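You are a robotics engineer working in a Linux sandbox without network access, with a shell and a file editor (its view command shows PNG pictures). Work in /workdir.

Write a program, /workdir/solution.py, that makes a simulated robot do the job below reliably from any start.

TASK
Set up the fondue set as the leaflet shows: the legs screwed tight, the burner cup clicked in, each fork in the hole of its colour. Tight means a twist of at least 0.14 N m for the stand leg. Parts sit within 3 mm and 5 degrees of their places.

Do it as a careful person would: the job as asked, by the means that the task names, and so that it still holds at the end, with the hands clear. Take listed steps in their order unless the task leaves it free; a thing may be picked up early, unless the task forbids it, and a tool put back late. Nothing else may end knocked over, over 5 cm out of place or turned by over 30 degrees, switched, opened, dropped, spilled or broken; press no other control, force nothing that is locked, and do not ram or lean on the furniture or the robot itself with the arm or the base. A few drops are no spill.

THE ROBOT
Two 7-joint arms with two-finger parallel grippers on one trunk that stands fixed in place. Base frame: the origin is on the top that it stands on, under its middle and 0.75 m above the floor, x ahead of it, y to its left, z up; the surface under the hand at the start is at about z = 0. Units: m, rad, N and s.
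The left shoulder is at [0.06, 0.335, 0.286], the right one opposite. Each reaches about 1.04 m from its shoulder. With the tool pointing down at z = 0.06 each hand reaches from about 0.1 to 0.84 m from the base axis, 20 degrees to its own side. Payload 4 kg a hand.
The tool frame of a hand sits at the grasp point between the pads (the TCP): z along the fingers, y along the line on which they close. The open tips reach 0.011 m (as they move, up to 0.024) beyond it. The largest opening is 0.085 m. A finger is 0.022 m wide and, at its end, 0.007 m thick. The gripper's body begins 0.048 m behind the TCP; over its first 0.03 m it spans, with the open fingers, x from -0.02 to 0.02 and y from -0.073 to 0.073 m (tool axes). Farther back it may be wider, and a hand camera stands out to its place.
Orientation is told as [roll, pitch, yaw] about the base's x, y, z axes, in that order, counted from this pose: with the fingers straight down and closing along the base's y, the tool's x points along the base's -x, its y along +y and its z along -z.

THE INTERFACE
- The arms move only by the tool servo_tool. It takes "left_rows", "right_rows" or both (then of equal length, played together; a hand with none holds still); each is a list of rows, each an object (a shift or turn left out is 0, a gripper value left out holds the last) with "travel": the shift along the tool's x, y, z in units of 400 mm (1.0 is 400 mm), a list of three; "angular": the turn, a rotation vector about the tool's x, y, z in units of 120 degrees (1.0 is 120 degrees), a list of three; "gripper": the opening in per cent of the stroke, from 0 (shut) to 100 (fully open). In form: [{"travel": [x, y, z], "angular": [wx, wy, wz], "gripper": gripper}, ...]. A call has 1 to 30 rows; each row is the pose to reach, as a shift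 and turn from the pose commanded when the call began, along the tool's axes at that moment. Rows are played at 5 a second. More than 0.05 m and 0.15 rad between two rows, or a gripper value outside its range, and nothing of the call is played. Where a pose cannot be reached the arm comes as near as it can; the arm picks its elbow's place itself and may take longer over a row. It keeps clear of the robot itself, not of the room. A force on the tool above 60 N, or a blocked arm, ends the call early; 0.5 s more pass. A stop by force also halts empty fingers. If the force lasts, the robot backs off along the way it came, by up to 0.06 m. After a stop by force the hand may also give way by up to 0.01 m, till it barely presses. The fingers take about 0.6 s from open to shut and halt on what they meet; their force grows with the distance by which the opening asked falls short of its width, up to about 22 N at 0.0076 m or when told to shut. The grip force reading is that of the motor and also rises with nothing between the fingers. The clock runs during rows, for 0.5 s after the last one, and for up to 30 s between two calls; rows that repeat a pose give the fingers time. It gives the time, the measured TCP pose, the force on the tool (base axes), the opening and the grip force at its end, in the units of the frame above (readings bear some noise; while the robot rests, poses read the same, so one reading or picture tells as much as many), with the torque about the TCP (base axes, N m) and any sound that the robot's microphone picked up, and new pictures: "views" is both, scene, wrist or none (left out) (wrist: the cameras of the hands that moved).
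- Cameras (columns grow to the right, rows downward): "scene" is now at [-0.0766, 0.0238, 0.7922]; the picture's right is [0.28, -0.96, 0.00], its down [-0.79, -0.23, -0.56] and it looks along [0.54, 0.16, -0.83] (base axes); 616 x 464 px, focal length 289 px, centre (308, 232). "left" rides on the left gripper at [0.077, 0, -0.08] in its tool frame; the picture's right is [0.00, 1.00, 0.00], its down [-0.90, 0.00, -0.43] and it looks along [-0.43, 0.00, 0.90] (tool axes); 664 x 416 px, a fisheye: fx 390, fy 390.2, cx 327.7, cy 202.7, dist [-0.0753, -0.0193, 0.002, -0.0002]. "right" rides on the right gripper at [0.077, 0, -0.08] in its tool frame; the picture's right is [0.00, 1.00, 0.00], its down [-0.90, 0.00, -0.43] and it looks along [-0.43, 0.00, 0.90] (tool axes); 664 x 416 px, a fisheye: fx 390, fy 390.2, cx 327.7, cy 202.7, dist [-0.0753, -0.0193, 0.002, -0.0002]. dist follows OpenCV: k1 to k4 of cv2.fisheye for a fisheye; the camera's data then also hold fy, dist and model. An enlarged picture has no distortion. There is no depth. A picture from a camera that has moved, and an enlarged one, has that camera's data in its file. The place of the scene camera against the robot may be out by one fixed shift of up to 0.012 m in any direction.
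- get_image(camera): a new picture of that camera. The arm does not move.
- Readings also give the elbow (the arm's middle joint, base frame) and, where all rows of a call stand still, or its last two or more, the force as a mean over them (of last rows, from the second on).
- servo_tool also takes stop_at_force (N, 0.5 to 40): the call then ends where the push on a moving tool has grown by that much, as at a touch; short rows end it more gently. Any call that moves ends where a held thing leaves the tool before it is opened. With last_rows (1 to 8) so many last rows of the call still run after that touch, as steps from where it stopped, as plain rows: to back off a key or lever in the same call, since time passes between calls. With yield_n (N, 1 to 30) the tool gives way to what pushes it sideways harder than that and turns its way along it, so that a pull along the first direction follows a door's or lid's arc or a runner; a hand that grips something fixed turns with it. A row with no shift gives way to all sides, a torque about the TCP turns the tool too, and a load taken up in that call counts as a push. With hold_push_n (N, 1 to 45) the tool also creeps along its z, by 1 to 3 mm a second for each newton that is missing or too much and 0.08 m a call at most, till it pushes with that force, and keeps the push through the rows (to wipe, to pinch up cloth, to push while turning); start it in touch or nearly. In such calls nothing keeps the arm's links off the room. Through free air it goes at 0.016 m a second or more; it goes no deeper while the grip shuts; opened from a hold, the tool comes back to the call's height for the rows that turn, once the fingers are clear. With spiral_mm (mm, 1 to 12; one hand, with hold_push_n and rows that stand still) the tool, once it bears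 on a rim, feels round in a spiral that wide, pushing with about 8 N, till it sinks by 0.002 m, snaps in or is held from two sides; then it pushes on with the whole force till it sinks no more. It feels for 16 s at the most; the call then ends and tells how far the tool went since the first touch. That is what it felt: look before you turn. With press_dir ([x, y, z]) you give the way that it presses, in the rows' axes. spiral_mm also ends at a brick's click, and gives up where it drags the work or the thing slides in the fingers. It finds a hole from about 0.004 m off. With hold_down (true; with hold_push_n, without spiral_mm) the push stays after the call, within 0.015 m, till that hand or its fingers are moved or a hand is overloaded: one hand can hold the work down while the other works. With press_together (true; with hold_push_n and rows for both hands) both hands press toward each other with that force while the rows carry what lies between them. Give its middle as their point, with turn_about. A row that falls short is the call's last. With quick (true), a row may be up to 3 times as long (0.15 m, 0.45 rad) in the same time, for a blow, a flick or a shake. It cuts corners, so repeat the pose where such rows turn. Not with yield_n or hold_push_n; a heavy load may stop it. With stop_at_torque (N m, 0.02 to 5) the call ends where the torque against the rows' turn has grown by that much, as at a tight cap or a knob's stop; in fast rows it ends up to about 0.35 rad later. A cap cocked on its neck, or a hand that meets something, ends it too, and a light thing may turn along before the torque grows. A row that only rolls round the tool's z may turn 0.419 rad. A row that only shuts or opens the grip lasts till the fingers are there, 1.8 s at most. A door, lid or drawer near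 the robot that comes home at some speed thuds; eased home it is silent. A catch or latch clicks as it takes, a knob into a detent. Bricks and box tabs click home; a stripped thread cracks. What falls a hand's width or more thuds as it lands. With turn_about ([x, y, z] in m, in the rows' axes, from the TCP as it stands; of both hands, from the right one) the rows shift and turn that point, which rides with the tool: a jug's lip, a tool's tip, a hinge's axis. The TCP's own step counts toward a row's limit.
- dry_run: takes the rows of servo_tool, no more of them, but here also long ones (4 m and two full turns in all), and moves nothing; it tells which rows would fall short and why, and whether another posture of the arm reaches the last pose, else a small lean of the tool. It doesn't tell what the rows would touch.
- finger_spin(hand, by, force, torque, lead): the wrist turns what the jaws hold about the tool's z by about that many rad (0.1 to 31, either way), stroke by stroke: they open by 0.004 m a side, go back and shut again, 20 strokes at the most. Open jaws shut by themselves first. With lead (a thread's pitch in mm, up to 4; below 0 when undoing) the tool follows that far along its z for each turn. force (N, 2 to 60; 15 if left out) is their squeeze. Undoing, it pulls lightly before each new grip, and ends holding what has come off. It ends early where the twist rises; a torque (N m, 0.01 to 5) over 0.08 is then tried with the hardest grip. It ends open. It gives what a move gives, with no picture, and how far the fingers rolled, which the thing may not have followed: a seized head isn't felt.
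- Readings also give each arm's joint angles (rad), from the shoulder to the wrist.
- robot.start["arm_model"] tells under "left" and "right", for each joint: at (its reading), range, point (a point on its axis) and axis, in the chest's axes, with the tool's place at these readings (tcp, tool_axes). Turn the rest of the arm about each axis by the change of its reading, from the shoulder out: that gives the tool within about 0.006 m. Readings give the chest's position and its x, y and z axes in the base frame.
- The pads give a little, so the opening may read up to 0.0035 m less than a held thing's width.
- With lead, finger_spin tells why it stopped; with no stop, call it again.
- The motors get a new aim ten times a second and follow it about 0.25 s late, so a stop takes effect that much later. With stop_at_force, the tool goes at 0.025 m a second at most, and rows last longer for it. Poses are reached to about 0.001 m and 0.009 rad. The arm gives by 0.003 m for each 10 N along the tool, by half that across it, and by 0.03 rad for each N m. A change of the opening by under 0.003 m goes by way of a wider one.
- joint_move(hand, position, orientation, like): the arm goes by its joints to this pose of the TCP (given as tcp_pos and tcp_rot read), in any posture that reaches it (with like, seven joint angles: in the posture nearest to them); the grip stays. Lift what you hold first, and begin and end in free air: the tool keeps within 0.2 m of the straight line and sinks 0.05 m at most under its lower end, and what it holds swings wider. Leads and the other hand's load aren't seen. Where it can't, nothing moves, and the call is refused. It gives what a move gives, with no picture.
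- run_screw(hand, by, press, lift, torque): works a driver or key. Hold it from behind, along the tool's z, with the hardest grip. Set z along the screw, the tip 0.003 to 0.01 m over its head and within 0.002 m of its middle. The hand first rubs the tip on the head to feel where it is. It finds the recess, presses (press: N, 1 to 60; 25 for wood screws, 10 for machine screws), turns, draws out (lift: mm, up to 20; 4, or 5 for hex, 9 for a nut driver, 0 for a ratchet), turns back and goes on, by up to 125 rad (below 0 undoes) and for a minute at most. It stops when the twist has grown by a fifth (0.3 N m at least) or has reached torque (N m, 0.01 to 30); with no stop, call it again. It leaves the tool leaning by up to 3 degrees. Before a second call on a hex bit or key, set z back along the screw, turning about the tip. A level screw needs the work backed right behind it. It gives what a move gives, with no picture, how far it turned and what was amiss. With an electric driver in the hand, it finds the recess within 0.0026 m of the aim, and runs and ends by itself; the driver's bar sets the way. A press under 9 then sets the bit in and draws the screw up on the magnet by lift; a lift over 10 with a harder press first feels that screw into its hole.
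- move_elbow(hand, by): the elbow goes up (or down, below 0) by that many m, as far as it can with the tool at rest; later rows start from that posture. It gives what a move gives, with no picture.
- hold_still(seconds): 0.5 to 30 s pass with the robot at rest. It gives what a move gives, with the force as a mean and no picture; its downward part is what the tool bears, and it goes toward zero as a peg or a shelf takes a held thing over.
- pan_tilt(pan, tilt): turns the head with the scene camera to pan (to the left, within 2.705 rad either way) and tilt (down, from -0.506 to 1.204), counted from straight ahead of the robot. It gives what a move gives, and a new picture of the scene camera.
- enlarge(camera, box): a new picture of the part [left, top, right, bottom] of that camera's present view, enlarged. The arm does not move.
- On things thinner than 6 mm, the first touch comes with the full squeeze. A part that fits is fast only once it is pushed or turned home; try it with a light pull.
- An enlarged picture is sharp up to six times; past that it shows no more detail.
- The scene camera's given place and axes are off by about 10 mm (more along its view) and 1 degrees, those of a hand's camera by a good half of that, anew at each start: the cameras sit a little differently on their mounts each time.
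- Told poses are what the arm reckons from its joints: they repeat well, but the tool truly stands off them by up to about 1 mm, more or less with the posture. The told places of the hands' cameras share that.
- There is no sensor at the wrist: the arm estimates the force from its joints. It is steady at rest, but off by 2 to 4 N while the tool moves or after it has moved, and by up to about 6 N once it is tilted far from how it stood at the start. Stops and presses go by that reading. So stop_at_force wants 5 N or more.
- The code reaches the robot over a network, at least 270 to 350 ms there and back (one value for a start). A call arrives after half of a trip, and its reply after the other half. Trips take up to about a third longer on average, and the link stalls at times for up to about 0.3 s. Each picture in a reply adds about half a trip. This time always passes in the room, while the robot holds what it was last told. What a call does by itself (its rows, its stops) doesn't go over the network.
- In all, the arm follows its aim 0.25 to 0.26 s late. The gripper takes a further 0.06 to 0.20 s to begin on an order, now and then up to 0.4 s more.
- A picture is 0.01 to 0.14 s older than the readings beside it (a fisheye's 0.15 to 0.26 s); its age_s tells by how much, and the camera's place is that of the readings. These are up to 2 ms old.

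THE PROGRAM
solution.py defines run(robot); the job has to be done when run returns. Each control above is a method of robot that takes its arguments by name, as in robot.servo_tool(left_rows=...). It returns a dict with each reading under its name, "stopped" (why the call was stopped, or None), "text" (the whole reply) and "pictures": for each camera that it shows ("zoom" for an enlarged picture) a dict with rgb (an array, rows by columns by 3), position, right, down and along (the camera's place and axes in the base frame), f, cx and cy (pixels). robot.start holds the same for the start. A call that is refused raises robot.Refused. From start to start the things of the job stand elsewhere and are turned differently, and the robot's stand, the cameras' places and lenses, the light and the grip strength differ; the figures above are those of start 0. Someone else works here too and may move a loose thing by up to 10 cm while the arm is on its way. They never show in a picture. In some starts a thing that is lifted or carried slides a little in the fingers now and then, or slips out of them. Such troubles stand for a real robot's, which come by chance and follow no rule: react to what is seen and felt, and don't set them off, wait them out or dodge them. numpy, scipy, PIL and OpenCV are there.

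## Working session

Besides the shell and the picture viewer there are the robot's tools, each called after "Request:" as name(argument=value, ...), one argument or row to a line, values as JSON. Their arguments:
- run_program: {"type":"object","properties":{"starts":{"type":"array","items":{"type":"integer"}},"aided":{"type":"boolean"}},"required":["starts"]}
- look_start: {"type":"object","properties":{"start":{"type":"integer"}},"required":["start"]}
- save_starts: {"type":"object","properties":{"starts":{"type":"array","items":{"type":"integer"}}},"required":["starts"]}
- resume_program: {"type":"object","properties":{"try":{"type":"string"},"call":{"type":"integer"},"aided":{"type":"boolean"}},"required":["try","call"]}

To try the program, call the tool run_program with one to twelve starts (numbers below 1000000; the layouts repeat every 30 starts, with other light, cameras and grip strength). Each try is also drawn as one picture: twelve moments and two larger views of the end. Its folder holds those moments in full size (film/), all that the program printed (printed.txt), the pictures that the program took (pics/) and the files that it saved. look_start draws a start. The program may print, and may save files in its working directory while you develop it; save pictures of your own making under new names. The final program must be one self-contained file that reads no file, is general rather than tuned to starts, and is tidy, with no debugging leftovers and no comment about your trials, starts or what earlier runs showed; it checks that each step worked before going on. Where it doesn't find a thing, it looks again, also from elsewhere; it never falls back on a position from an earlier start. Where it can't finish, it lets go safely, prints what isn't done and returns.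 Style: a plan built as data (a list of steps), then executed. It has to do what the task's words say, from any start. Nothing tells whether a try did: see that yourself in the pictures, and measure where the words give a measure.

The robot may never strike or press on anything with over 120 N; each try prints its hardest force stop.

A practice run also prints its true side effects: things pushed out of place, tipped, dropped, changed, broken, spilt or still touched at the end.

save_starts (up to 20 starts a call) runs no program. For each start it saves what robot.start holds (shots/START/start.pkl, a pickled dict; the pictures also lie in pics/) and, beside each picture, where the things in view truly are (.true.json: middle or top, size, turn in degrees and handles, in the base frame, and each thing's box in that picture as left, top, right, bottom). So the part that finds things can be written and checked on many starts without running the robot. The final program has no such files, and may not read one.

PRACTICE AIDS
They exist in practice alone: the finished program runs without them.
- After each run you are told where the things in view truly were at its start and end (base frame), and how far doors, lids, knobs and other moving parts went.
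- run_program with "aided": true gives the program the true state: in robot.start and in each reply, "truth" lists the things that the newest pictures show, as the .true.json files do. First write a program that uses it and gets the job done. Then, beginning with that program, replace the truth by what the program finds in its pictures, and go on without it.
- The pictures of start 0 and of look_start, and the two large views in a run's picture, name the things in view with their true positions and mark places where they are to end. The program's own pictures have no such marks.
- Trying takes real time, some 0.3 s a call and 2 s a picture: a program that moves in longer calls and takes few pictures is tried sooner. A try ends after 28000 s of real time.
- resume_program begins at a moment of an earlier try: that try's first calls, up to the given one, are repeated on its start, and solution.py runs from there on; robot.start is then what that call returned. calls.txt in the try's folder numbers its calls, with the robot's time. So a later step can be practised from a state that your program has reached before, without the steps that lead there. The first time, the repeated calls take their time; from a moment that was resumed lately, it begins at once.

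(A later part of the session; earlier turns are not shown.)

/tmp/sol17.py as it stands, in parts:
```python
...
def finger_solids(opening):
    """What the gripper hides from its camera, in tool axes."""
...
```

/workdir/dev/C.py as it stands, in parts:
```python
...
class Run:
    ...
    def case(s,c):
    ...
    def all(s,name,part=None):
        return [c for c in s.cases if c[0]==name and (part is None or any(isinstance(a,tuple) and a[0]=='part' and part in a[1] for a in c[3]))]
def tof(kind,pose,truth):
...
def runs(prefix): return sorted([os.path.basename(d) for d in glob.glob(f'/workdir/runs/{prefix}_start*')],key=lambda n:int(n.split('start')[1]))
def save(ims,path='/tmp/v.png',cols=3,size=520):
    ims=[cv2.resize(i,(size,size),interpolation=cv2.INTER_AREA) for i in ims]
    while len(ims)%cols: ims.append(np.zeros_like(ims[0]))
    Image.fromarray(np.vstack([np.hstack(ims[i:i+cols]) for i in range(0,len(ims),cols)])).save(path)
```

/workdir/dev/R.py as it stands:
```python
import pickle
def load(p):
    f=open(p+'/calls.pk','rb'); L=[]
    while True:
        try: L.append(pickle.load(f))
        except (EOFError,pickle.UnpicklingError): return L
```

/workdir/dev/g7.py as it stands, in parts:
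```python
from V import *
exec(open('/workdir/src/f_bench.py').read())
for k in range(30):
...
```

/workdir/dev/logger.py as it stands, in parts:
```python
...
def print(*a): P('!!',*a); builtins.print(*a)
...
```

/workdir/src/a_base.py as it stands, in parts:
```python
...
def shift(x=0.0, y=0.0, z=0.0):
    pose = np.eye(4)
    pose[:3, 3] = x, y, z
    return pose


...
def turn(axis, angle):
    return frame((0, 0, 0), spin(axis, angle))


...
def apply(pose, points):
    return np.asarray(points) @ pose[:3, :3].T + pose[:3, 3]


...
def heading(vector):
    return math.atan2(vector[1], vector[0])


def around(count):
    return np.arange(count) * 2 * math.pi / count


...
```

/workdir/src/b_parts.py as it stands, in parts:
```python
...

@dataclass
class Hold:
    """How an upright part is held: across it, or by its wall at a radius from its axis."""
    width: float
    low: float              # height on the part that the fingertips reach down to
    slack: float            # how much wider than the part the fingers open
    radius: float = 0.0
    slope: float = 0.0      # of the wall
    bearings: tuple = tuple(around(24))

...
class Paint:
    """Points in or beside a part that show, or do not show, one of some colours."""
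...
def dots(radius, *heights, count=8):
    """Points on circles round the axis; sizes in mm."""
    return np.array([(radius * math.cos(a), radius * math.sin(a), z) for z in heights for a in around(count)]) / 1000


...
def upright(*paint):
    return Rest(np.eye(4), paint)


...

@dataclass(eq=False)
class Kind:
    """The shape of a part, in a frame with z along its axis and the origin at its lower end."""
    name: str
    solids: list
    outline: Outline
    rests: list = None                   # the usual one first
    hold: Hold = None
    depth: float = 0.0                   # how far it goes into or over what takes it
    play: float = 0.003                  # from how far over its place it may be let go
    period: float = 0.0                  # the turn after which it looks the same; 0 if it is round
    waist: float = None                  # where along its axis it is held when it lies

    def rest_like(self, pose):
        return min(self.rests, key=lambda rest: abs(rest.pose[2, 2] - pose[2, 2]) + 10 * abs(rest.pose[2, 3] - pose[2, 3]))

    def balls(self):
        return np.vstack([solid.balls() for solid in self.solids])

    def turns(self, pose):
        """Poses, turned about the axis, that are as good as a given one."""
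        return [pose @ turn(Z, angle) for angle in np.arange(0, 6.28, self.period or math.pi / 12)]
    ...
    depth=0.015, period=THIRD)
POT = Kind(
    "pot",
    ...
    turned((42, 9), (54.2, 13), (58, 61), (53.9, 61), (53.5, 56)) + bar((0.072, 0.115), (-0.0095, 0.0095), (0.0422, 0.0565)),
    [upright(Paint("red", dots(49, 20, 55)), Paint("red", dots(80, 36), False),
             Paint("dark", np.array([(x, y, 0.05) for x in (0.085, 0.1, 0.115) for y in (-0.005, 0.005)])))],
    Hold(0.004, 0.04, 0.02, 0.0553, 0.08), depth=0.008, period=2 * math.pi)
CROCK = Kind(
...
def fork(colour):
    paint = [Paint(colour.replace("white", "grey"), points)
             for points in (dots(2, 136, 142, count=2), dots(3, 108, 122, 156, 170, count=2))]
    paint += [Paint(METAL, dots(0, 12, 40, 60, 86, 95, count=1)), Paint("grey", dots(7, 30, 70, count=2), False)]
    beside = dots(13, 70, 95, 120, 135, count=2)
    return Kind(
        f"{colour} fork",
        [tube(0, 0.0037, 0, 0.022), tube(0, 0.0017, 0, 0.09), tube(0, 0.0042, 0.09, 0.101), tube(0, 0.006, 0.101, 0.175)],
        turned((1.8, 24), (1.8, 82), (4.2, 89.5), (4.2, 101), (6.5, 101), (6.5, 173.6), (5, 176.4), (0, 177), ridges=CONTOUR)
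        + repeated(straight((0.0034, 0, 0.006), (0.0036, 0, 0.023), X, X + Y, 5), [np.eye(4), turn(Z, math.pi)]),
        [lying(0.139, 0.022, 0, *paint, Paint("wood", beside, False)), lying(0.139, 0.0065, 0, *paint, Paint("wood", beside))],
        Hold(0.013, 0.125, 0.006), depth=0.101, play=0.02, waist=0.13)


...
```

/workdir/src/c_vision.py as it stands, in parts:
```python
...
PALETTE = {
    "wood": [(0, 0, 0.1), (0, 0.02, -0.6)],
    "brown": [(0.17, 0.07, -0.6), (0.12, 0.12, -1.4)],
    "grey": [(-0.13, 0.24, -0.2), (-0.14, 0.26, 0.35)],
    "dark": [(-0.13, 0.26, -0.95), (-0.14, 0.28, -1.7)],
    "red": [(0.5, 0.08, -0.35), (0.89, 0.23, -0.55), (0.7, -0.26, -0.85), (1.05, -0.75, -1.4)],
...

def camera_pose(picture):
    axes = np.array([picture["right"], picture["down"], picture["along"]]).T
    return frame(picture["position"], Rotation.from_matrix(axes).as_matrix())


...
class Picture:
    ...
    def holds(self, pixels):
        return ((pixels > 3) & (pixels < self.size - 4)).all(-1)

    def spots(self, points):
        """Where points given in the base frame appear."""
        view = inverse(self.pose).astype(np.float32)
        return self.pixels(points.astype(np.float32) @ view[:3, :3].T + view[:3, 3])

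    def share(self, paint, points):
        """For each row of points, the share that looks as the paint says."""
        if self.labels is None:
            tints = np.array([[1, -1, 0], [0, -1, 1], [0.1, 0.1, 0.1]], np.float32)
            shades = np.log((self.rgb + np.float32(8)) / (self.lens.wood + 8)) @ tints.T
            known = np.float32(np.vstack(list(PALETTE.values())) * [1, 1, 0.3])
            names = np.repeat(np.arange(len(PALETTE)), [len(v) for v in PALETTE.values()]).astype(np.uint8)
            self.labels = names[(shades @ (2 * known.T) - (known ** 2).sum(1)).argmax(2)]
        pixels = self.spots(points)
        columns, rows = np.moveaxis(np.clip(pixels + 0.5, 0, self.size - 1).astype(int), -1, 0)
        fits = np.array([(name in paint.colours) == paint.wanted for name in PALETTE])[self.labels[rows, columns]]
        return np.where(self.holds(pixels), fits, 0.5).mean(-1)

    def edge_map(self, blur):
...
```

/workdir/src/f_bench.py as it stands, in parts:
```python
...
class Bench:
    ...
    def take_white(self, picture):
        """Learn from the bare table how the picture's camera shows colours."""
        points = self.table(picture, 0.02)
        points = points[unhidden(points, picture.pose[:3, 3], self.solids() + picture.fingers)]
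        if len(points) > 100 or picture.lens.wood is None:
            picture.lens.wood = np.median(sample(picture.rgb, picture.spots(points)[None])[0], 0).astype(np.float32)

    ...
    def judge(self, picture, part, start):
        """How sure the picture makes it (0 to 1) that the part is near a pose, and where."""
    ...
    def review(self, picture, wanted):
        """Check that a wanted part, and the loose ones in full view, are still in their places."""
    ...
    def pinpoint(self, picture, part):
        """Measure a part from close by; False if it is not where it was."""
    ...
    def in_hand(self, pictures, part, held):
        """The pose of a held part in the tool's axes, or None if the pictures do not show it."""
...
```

View /tmp/v.png

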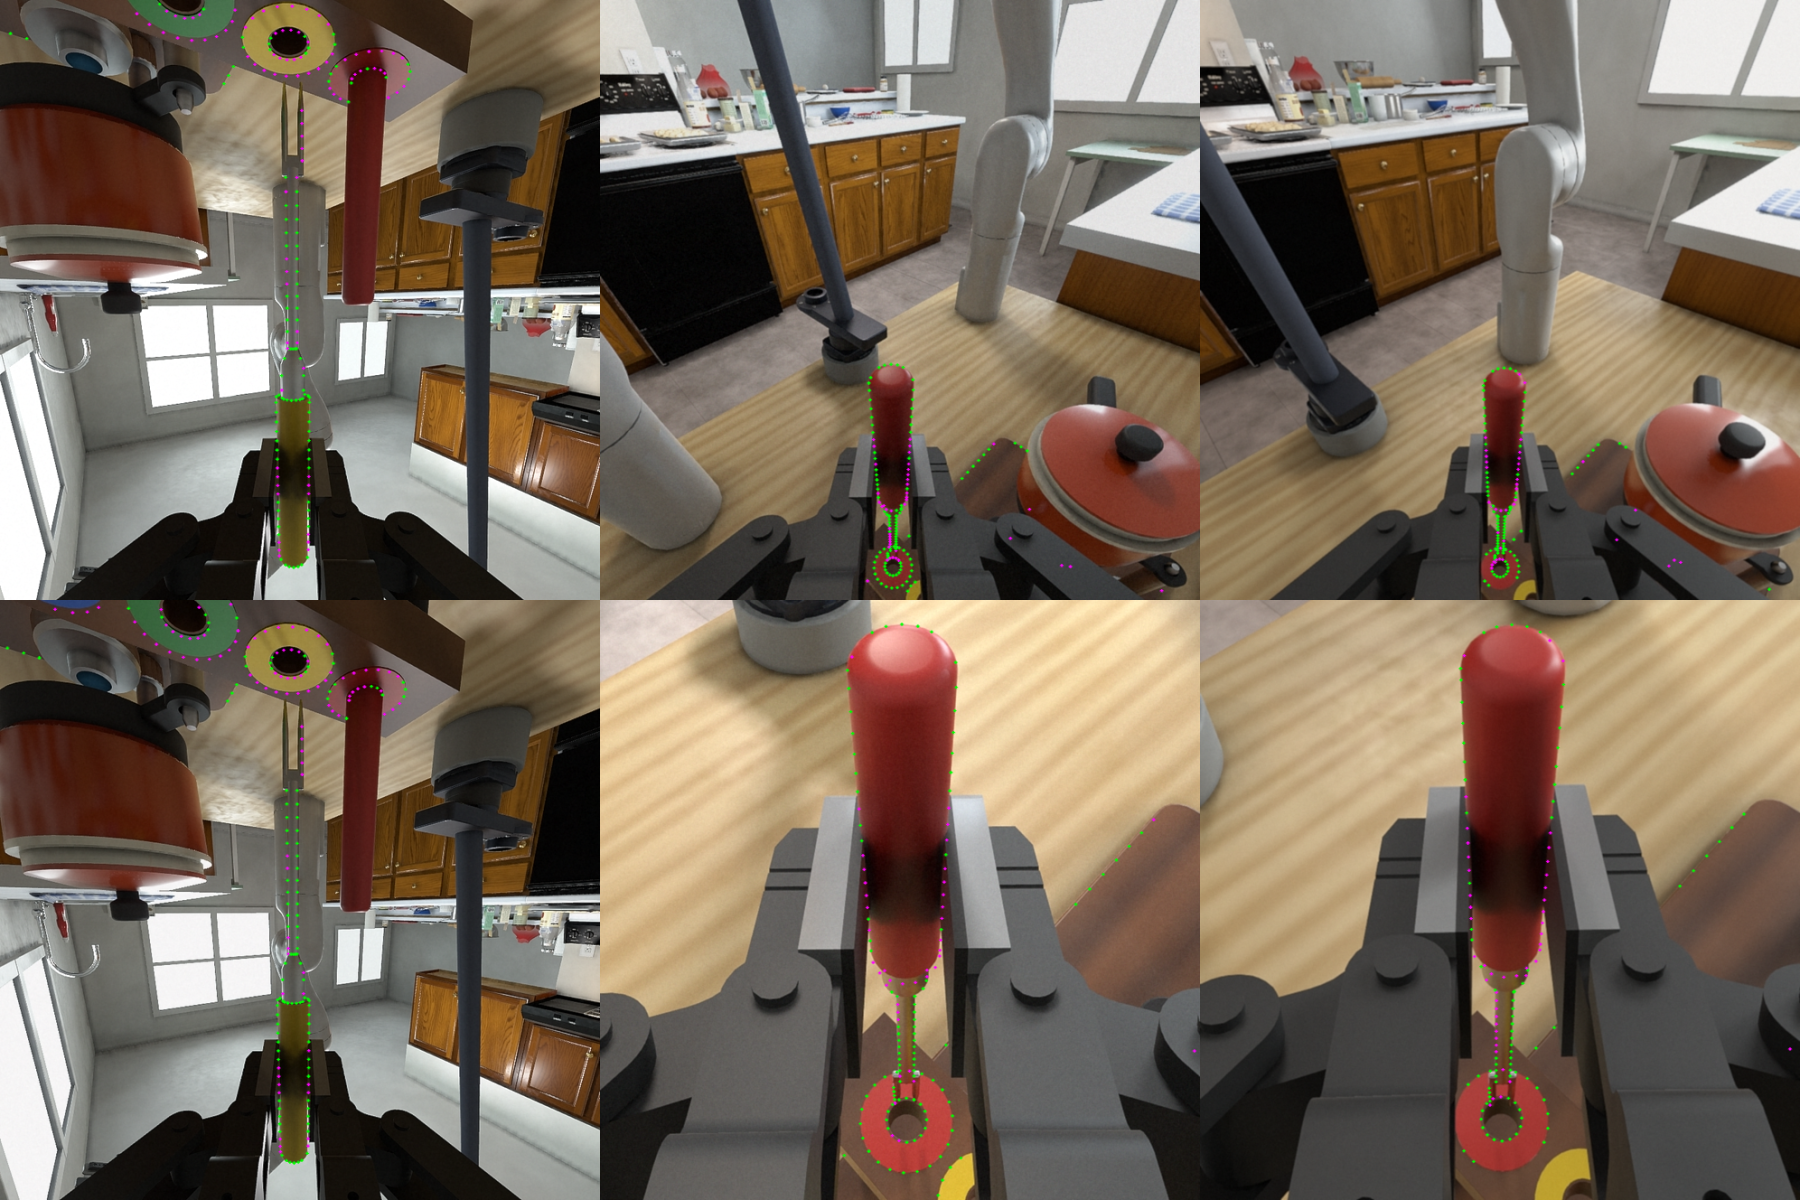

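```bash
cd /workdir/dev; python3 - <<'E'
from R import load
import glob, numpy as np
for d in sorted(glob.glob('/workdir/runs/01[4-8]_start*')):
    try: L=load(d)[1:]
    except Exception: continue
    for i,r in enumerate(L):
        if isinstance(r[3],dict) and ('left the tool' in r[3]['text'] or 'thud' in r[3]['text']):
            print(d[-12:])
            for q in L[i-2:i+2]:
                if not isinstance(q[3],dict): continue
                h=q[2].get('hand') or ('left' if 'left_rows' in q[2] else 'right')
                print('   ',q[0],q[1],q[3].get('clock'),q[3].get(h+'_tcp_pos'),q[3].get(h+'_opening'),q[3].get('heard'),str(q[3].get('stopped'))[:70])
E
grep -h "MOVED" /workdir/runs/018_*/out.txt | cut -c1-170
```

```text
s/017_start6
    365 servo_tool 942.0 [0.4376, -0.616, 0.0423] 0.0236 None None
    366 servo_tool 943.6 [0.4374, -0.6155, 0.0577] 0.0236 None None
    367 servo_tool 946.0 [0.4378, -0.616, 0.1464] 0.0 None stopped in row 8 (right hand): the held thing left the tool; the comma
    368 servo_tool 947.0 [0.4374, -0.6155, 0.145] 0.0 None None
s/018_start1
    234 servo_tool 736.1 [0.2856, -0.3431, 0.0394] 0.0519 None None
    235 servo_tool 738.7 [0.2856, -0.3436, 0.1649] 0.0519 None None
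    236 joint_move 741.0 [0.2854, -0.3438, 0.2159] 0.0 thud stopped (left hand): the held thing left the tool; the commanded pose 
    237 servo_tool 742.0 [0.2854, -0.3437, 0.2159] 0.0 None None
/018_start11
    474 servo_tool 1150.5 [0.3636, -0.1808, 0.2496] 0.0133 None None
    475 servo_tool 1154.3 [0.3622, -0.1887, 0.4045] 0.0129 None None
    476 joint_move 1157.8 [0.4307, 0.0794, 0.2761] 0.0123 thud None
    477 joint_move 1161.1 [0.3639, 0.3169, 0.1629] 0.0123 None None
s/018_start2
    173 servo_tool 626.5 [0.2096, -0.4126, 0.0298] 0.056 None None
    174 servo_tool 628.2 [0.2095, -0.4123, 0.045] 0.056 None None
    175 servo_tool 630.5 [0.2088, -0.414, 0.1265] 0.0 None stopped in row 8 (left hand): the held thing left the tool; the comman
    176 servo_tool 631.5 [0.209, -0.4129, 0.1248] 0.0 None None
s/018_start2
    394 servo_tool 983.7 [0.4247, -0.5802, 0.0421] 0.0236 None None
    395 servo_tool 985.4 [0.4249, -0.5794, 0.0565] 0.0236 None None
    396 servo_tool 988.0 [0.4245, -0.5795, 0.1822] 0.0044 thud None
    397 servo_tool 989.1 [0.4247, -0.5796, 0.1818] 0.0 None stopped in row 1 (right hand): the held thing left the tool; the comma
s/018_start2
    395 servo_tool 985.4 [0.4249, -0.5794, 0.0565] 0.0236 None None
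    396 servo_tool 988.0 [0.4245, -0.5795, 0.1822] 0.0044 thud None
    397 servo_tool 989.1 [0.4247, -0.5796, 0.1818] 0.0 None stopped in row 1 (right hand): the held thing left the tool; the comma
    398 joint_move 991.6 [0.4247, -0.5792, 0.2801] 0.0 None None
s/018_start9
    397 servo_tool 1376.0 [0.4501, -0.4706, 0.0572] 0.0235 None None
    398 servo_tool 1378.9 [0.4514, -0.4725, 0.1823] 0.0235 None None
    399 joint_move 1381.5 [0.5053, -0.3141, 0.2046] 0.0 None stopped (right hand): the held thing left the tool; the commanded pose
    400 servo_tool 1382.5 [0.505, -0.3189, 0.2042] 0.0 None None
   review #538 0.77 err [-9.8  0.3 -0.0] lean 90.0/90 [purple fork MOVED [-10.4   0.8   0.0]] 0.95/96
   review #541 0.79 err [-0.0  0.6 -0.0] lean 90.0/90 [purple fork MOVED [9.8 0.4 0.0]] 0.93/95
   review #225 0.89 err [-0.1  0.7  0.0] lean 0.0/0 [damper MOVED [-61.8  -1.7   0.0]] 0.08/72
   review #359 0.99 err [-0.2  0.1 -1.0] lean 0.0/0 [lid MOVED [50.3 19.4  0.0]] 0.06/80
   review #320 0.00 None [pot MOVED None] 0.84/155
   review #501 0.77 err [-9.0 -0.6 -0.0] lean 90.0/90 [green fork MOVED [-8.9 -0.9  0.0]] 0.87/95 0.79/97 0.89/95 0.93/87
```

```bash
cd /workdir; cp -r src /tmp/src_018; python3 - <<'E'
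import re
def sub(f,a,b,n=1):
    s=open(f).read(); assert s.count(a)>=1,(f,a); 
    if n==1: assert s.count(a)==1,(f,a,s.count(a))
    open(f,'w').write(s.replace(a,b))
B='src/b_parts.py'; C='src/c_vision.py'; F='src/f_bench.py'
sub(B,'''@dataclass(eq=False)
class Kind:''','''@dataclass
class Marks:
    """Colours that settle what an outline hardly tells, and the moves of the part that they choose among."""
    moves: list
    paint: tuple


@dataclass(eq=False)
class Kind:''')
sub(B,'''    waist: float = None                  # where along its axis it is held when it lies
''','''    waist: float = None                  # where along its axis it is held when it lies
    marks: Marks = None
''')
sub(B,'''POT = Kind(''','''HANDLE = tuple(Paint("dark", np.array([(x, y, 0.05) for x in (0.078, 0.089, 0.1, 0.111) for y in across]), wanted)
               for across, wanted in (((-0.007, 0, 0.007), True), ((-0.015, 0.015), False)))
POT = Kind(''')
sub(B,'''    [upright(Paint("red", dots(49, 20, 55)), Paint("red", dots(80, 36), False),
             Paint("dark", np.array([(x, y, 0.05) for x in (0.085, 0.1, 0.115) for y in (-0.005, 0.005)])))],
    Hold(0.004, 0.04, 0.02, 0.0553, 0.08), depth=0.008, period=2 * math.pi)''','''    [upright(Paint("red", dots(49, 20, 55)), Paint("red", dots(80, 36), False), HANDLE[0])],
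    Hold(0.004, 0.04, 0.02, 0.0553, 0.08), depth=0.008, period=2 * math.pi,
    marks=Marks([turn(Z, angle - math.pi) for angle in around(600)], HANDLE))''')
sub(B,'''    paint = [Paint(colour.replace("white", "grey"), points)
             for points in (dots(2, 136, 142, count=2), dots(3, 108, 122, 156, 170, count=2))]''','''    shade = colour.replace("white", "grey")
    paint = [Paint(shade, dots(2, 136, 142, count=2)), Paint(shade, dots(3, 108, 122, 156, 170, count=2))]''')
sub(B,'''depth=0.101, play=0.02, waist=0.13)''','''depth=0.101, play=0.08, waist=0.13,
        marks=Marks([shift(z=z) for z in np.arange(-0.016, 0.0161, 0.001)],
                    (Paint(shade, dots(3, 103, 106, 109, 168, 171, 174, count=2)), Paint(shade, dots(3, 180, 183, 186, count=2), False))))''')
sub(C,'''            self.labels = names[(shades @ (2 * known.T) - (known ** 2).sum(1)).argmax(2)]
''','''            self.labels = names[(shades @ (2 * known.T) - (known ** 2).sum(1)).argmax(2)]
            for solid in finger_solids(self.opening):
                corners = CORNERS * (np.array(solid.half) + solid.skin)
                hull = cv2.convexHull(self.spots(apply(self.carrier @ solid.pose, corners)).astype(np.int32))
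                cv2.fillConvexPoly(self.labels, hull, len(PALETTE))
''')
sub(C,'''        fits = np.array([(name in paint.colours) == paint.wanted for name in PALETTE])[self.labels[rows, columns]]
        return np.where(self.holds(pixels), fits, 0.5).mean(-1)''','''        fits = np.array([(name in paint.colours) == paint.wanted for name in PALETTE] + [0.5])
        return np.where(self.holds(pixels), fits[self.labels[rows, columns]], 0.5).mean(-1)''')
sub(C,'''"""For each row of points, the share that looks as the paint says."""''','''"""For each row of points, the share that looks as the paint says; what is out of sight counts half."""''')
sub(C,'''

def camera_pose''','''CORNERS = np.array([(x, y, z) for x in (-1, 1) for y in (-1, 1) for z in (-1, 1)])


def camera_pose''')
s=open(C).read()
s+='''

def read_marks(pictures, marks, pose):
    """How well some pictures show a part's marks (0 to 1) at their best, and the part's pose then."""
    poses = pose @ np.array(marks.moves)
    scores = np.max([np.prod([picture.share(paint, paint.points @ poses[:, :3, :3].transpose(0, 2, 1) + poses[:, None, :3, 3])
                              for paint in marks.paint], axis=0) for picture in pictures], axis=0)
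    plateau = np.flatnonzero((scores >= 0.85 * scores.max()) & (np.abs(np.arange(len(poses)) - scores.argmax()) < 12))
    return scores.max(), poses[round(plateau.mean())]
'''
open(C,'w').write(s)
E
cat dev/V.py | head -30; cd dev; python3 - <<'E'
from C import *
for name in runs('018'):
    R=Run(name); s=''
    for kind in ('review','pinpoint','in_hand','sits'):
        for c in R.all(kind):
            if ('part','pot') not in [a for a in c[3] if isinstance(a,tuple) and a[0]=='part']: continue
            b,a,t=R.case(c); ps=a[0] if isinstance(a[0],list) else [a[0]]
            if kind=='in_hand': T=ps[0].carrier@b.in_hand(*a)
            elif kind=='review': b.take_white(ps[0]); T=b.judge(ps[0],a[1],a[1].pose)[1]
            else: getattr(b,kind)(*a); T=a[1].pose
            tt=[x for x in t if x['name']=='fondue pot'][0]
            sc,P=read_marks(ps,POT.marks,T)
            s+=' | %s %.2f %.1f'%(kind[:3],sc,np.degrees(heading(P[:,0]))-tt['yaw'])
    print(name[4:],s)
E
```

```text
import sys,pickle,time,json,glob; sys.path.insert(0,'/workdir/dev')
from sheet import sheet
for f in ('a_base','a2_outline','b_parts','c_vision'): exec(open(f'/workdir/src/{f}.py').read())
np.set_printoptions(precision=2,suppress=True,linewidth=200)
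def rpose(r,h): return frame(r[h+'_tcp_pos'],Rotation.from_euler('xyz',r[h+'_tcp_rot']).as_matrix())@DOWN
def lenses(start):
    class R: pass
    R.start=start; R.robot=R
    return {h:Lens(R,h,rpose(start,h) if h!='scene' else camera_pose(start['pictures']['scene']),[.005]*3+[.01]*3) for h in ('left','right','scene')}
def shot(s): return pickle.load(open(f'/workdir/shots/{s}/start.pkl','rb'))
def draw(sightings,scale=1):
    im=cv2.resize(sightings[0].picture.rgb,None,fx=scale,fy=scale,interpolation=cv2.INTER_AREA if scale<1 else cv2.INTER_CUBIC)
    for s in sightings:
        s.measure(3); ok=(np.abs(s.misses())<1)&(s.strengths>3)
        for u,o in zip((s.pixels()+0.5)*scale-0.5,ok): cv2.circle(im,(int(u[0]*8),int(u[1]*8)),9,(0,255,0) if o else (255,0,255),-1,cv2.LINE_AA,3)
    return im
def old(run): return pickle.load(open(f'/workdir/runs/{run}/log.pkl','rb'))
def oldpic(e,LN,told=False):
    p=e['pic']; r=e['read']
    h=min(('left','right'),key=lambda h:np.linalg.norm(np.array(r[h+'_tcp_pos'])-p['position']))
    if np.linalg.norm(np.array(r[h+'_tcp_pos'])-p['position'])>0.15: return Picture(p,LN['scene'],camera_pose(p))
    pic=Picture(p,LN[h],camera_pose(p)@inverse(LN[h].mount.pivot@LN[h].mount.rest) if told else rpose(r,h),r[h+'_opening']); pic.hand=h; return pic
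start0  | rev 1.00 -0.3 | pin 1.00 -0.3 | in_ 0.55 4.1 | in_ 0.55 5.6 | sit 1.00 -0.5
start1  | rev 1.00 0.3 | pin 1.00 0.3 | in_ 0.42 -6.5 | in_ 0.40 -130.2 | sit 0.75 -1.2
start2  | rev 1.00 -0.2 | pin 1.00 -0.4 | in_ 0.50 59.0 | in_ 0.62 -1.8 | sit 0.67 -4.4
start4 
start5  | rev 0.75 -1.1 | pin 0.75 -2.1 | in_ 0.58 54.2 | in_ 0.69 -5.4 | sit 1.00 -0.8
start7  | rev 1.00 -1.6 | pin 0.75 -1.6 | in_ 0.58 52.4 | in_ 0.55 -6.6 | sit 0.50 -4.8
start8  | rev 1.00 1.5 | pin 1.00 1.7 | in_ 0.66 6.7 | in_ 0.55 7.8 | sit 1.00 -1.4
start9  | rev 0.67 -4.2 | rev 0.67 -3.7 | pin 0.75 -3.6 | in_ 0.52 -3.4 | in_ 0.52 -3.2 | in_ 0.49 -2.7 | sit 1.00 -0.4
start10  | rev 1.00 1.1 | rev 1.00 1.3 | pin 1.00 -0.5 | in_ 0.38 -224.3 | in_ 0.38 -225.0 | sit 0.32 -282.7
start11  | rev 0.75 -1.2 | pin 0.75 -2.4 | in_ 0.80 -5.2 | in_ 0.80 -4.6 | sit 0.58 -4.7
start12  | rev 1.00 -0.3 | rev 1.00 0.4 | pin 1.00 -0.1 | in_ 0.50 -1.2 | in_ 0.50 -0.6 | sit 0.75 0.1
start25  | rev 0.50 -0.6 | rev 0.50 -0.0 | rev 0.50 -0.4 | pin 0.47 -1.1 | in_ 0.44 0.5 | in_ 0.50 -1.8 | sit 0.50 -0.0
```

```bash
cd /workdir/dev; python3 - <<'E'
from C import *
ims=[];l=[]
COL=np.array([(200,160,100),(110,60,30),(180,180,180),(0,0,0),(255,0,0),(255,255,0),(0,200,0),(0,0,255),(200,0,255),(0,255,255)],np.uint8)
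for name,kind in (('018_start10','sits'),('018_start25','review'),('018_start7','sits'),('018_start7','in_hand')):
    R=Run(name)
    c=[c for c in R.all(kind) if ('part','pot') in [a for a in c[3] if isinstance(a,tuple) and a[0]=='part']][-1]
    b,a,t=R.case(c); p=a[0][-1] if isinstance(a[0],list) else a[0]
    p.share(HANDLE[0],np.zeros((1,1,3))); ims.append(p.rgb); l.append(COL[p.labels])
save(ims+l,cols=4,size=450)
E
```

```text
(no output)
```

View /tmp/v.png

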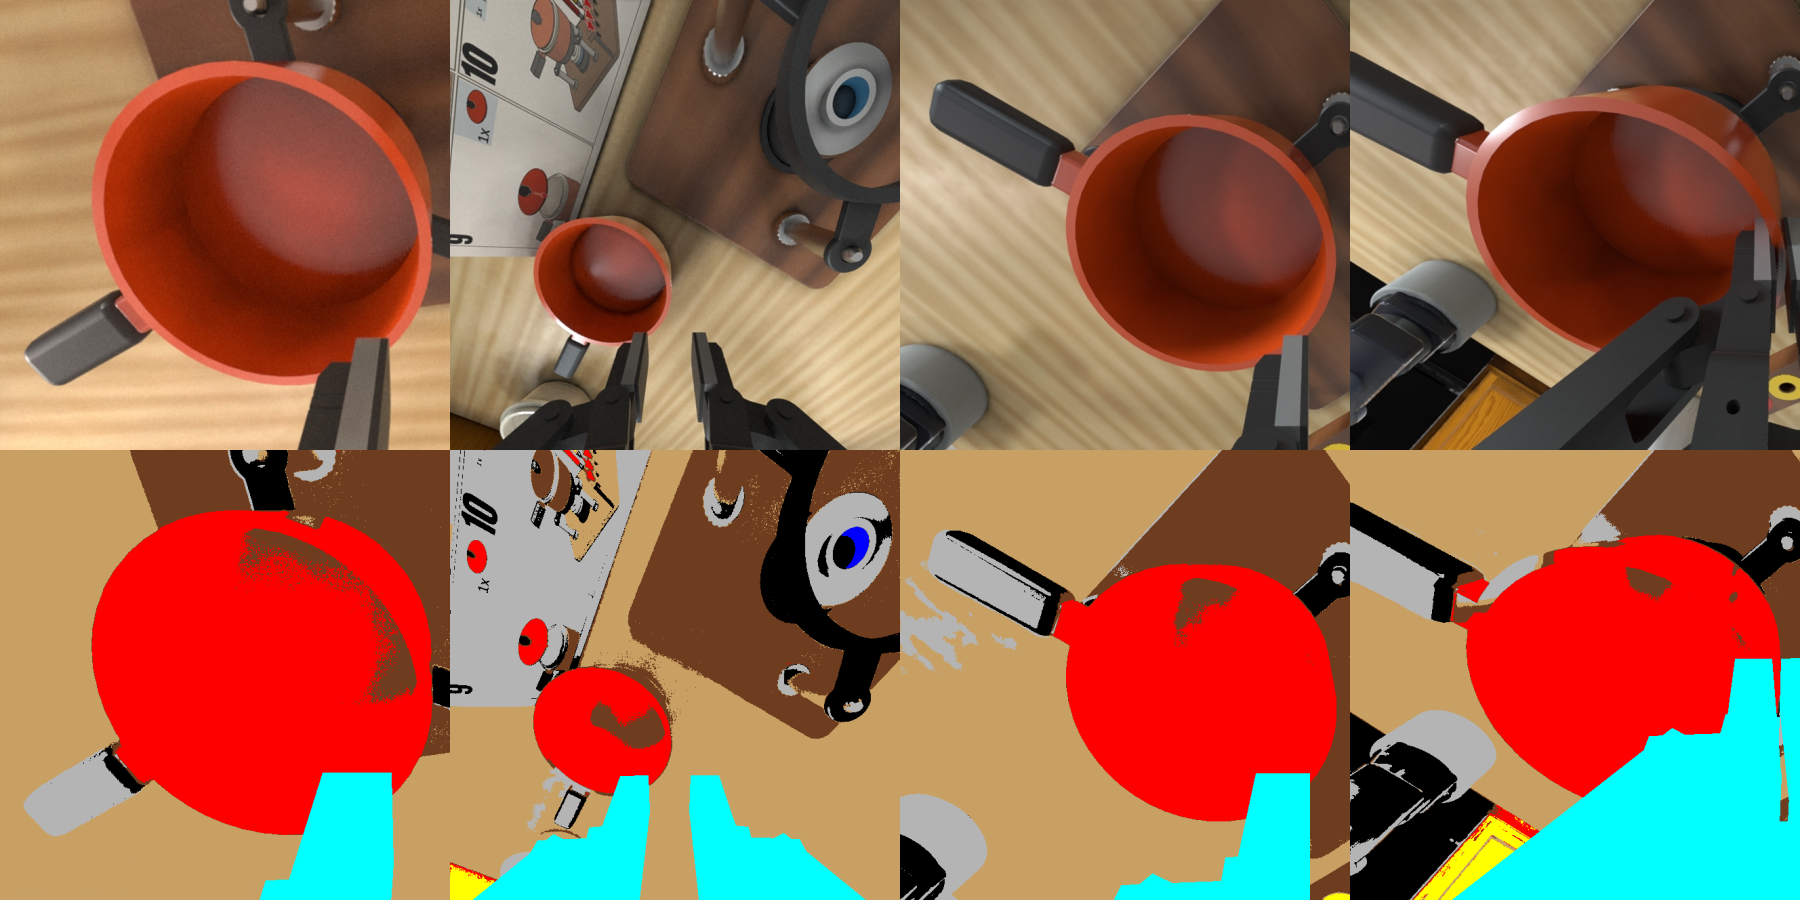

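```bash
cd /workdir; sed -i 's/^HANDLE = tuple(Paint("dark", /HANDLE = tuple(Paint(METAL, /; s/((-0.007, 0, 0.007), True), ((-0.015, 0.015), False)/((-0.008, 0, 0.008), True), ((-0.014, 0.014), False)/' src/b_parts.py; cd dev; cat > tpot.py <<'E'
from C import *
for name in runs('018'):
    R=Run(name); s=''
    for kind in ('review','pinpoint','in_hand','sits'):
        for c in R.all(kind):
            if ('part','pot') not in [a for a in c[3] if isinstance(a,tuple) and a[0]=='part']: continue
            b,a,t=R.case(c); ps=a[0] if isinstance(a[0],list) else [a[0]]
            if kind=='in_hand': T=ps[0].carrier@b.in_hand(*a)
            elif kind=='review': b.take_white(ps[0]); T=b.judge(ps[0],a[1],a[1].pose)[1]
            else: getattr(b,kind)(*a); T=a[1].pose
            tt=[x for x in t if x['name']=='fondue pot'][0]
            sc,P=read_marks(ps,POT.marks,T)
            s+=' | %s %.2f %.1f'%(kind[:3],sc,np.degrees(heading(P[:,0]))-tt['yaw'])
    print(name[4:],s)
E
python3 tpot.py; cat > tfork.py <<'E'
from C import *
for name in runs('018'):
    R=Run(name); s=''
    for c in R.all('pinpoint','fork')+R.all('review','fork'):
        b,a,t=R.case(c); p=a[0]; part=a[1]
        if c[0]=='review': b.review(p,part)
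        else: b.pinpoint(p,part)
        if part.pose is None: continue
        sc,P=read_marks([p],part.kind.marks,part.pose)
        e=[tof(part.kind,T,t)[1]@T[:3,2] for T in (part.pose,P)]
        s+=' | %s%s %.1f %.0f>%.0f'%(c[0][0],part.name[0],sc,*e)
    print(name[4:],s)
E
python3 tfork.py
```

```text
start0  | rev 1.00 -0.3 | pin 0.62 0.9 | in_ 0.52 -3.7 | in_ 0.49 -1.0 | sit 1.00 0.1
start1  | rev 1.00 0.3 | pin 1.00 0.9 | in_ 0.42 -1.7 | in_ 0.52 -1.2 | sit 1.00 0.6
start2  | rev 1.00 0.4 | pin 1.00 0.2 | in_ 0.52 2.6 | in_ 0.52 54.6 | sit 1.00 -0.2
start4 
start5  | rev 1.00 0.1 | pin 0.50 0.3 | in_ 0.49 -4.0 | in_ 0.49 -3.6 | sit 1.00 -0.2
start7  | rev 1.00 0.2 | pin 0.50 -0.4 | in_ 0.46 41.6 | in_ 0.57 48.0 | sit 1.00 0.6
start8  | rev 1.00 1.5 | pin 1.00 1.7 | in_ 0.50 -1.1 | in_ 0.56 -3.0 | sit 1.00 -0.2
start9  | rev 1.00 -0.0 | rev 1.00 -0.1 | pin 0.50 0.0 | in_ 0.52 -4.6 | in_ 0.57 60.4 | in_ 0.57 57.9 | sit 1.00 -0.4
start10  | rev 1.00 -0.1 | rev 1.00 0.1 | pin 1.00 0.1 | in_ 0.66 -0.4 | in_ 0.62 0.6 | sit 1.00 -0.7
start11  | rev 1.00 0.0 | pin 0.62 0.6 | in_ 0.50 2.0 | in_ 0.52 66.2 | sit 0.62 -0.5
start12  | rev 1.00 -0.3 | rev 1.00 0.4 | pin 1.00 -0.1 | in_ 1.00 -0.6 | in_ 1.00 -0.0 | sit 1.00 0.1
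start25  | rev 1.00 -0.6 | rev 1.00 -1.2 | rev 1.00 -0.4 | pin 0.47 -0.5 | in_ 0.61 -48.1 | in_ 0.53 -0.0 | sit 0.75 -1.8
start0  | pr 0.8 1>1 | py 0.8 1>3 | pg 0.8 1>1 | pb 1.0 1>1 | pb 1.0 1>1 | pw 0.8 1>1 | pp 0.8 1>0 | rr 1.0 1>3 | ry 1.0 -0>-0 | rg 1.0 0>0 | rb 1.0 1>1 | rb 1.0 1>1 | rw 1.0 1>2 | rp 1.0 1>1
start1  | pr 0.7 0>0 | py 0.7 1>2 | pg 0.7 1>1 | pb 1.0 1>1 | pw 0.7 1>2 | pp 0.7 1>1 | rr 1.0 -1>1 | ry 1.0 1>1 | rg 1.0 -1>1 | rb 1.0 0>0 | rw 1.0 0>2 | rp 1.0 -0>2
start2  | pr 0.7 1>1 | py 0.7 0>0 | pg 0.8 1>2 | pb 0.8 1>-1 | pw 0.8 0>-1 | pp 0.7 1>1 | rr 1.0 -0>2 | ry 1.0 1>3 | rg 1.0 1>1 | rb 1.0 1>1 | rw 1.0 0>0 | rp 1.0 1>1
start4 
start5  | pr 0.8 0>0 | py 1.0 1>3 | pg 0.6 0>0 | pb 0.8 0>-2 | pw 0.8 0>-3 | pp 0.6 0>0 | rr 1.0 0>0 | ry 1.0 1>1 | rg 1.0 1>1 | rb 1.0 0>0 | rw 1.0 0>2 | rp 1.0 -0>-0
start7  | pr 0.7 1>1 | py 0.8 0>0 | pg 0.8 0>0 | pb 0.8 0>-2 | pw 0.8 0>-2 | pp 0.8 0>0 | rr 1.0 1>1 | ry 0.8 0>0 | rg 1.0 0>0 | rb 1.0 0>0 | rw 1.0 0>0 | rp 1.0 0>0
start8  | pr 0.8 -0>-0 | py 0.8 0>1 | pg 0.8 -1>-1 | pb 0.8 1>0 | pw 0.7 0>0 | pp 0.7 0>0 | rr 1.0 -0>2 | ry 1.0 -0>2 | rg 1.0 -1>-1 | rb 1.0 0>0 | rw 1.0 -1>1 | rp 1.0 -0>-0
start9  | pr 0.7 0>2 | py 0.8 -0>-0 | pg 0.5 -8>0 | pb 0.8 1>3 | pw 0.8 1>1 | pp 0.7 0>1 | rr 1.0 -0>2 | ry 1.0 -0>2 | rg 1.0 -9>1 | rb 1.0 0>0 | rw 1.0 0>2 | rp 1.0 -1>1
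start10  | pr 0.7 1>2 | py 0.6 0>0 | pg 0.8 0>-1 | pb 0.8 1>-0 | pw 0.8 0>0 | pp 0.8 0>0 | rr 1.0 0>2 | ry 1.0 -0>2 | rg 1.0 -0>-0 | rb 1.0 0>0 | rw 1.0 -0>2 | rp 1.0 0>0
start11  | pr 0.5 0>4 | py 1.0 1>1 | py 0.9 2>2 | rr 1.0 0>2 | ry 1.0 1>2 | ry 1.0 2>2
start12  | pr 0.7 -0>1 | py 0.8 -0>-0 | pg 0.8 -0>-0 | pb 0.8 -0>-0 | pw 1.0 1>1 | pp 0.8 0>0 | rr 1.0 -1>1 | ry 1.0 0>0 | rg 1.0 -0>-0 | rb 1.0 -0>-0 | rw 1.0 1>1 | rp 1.0 -10>0 | rp 1.0 0>0
start25  | pr 0.8 1>1 | py 0.8 1>1 | pg 0.8 0>-2 | pb 0.8 1>-1 | pw 0.8 1>1 | pp 0.8 2>2 | rr 1.0 1>3 | ry 1.0 1>1 | rg 1.0 0>0 | rb 1.0 1>1 | rw 1.0 1>3 | rp 1.0 1>1
```

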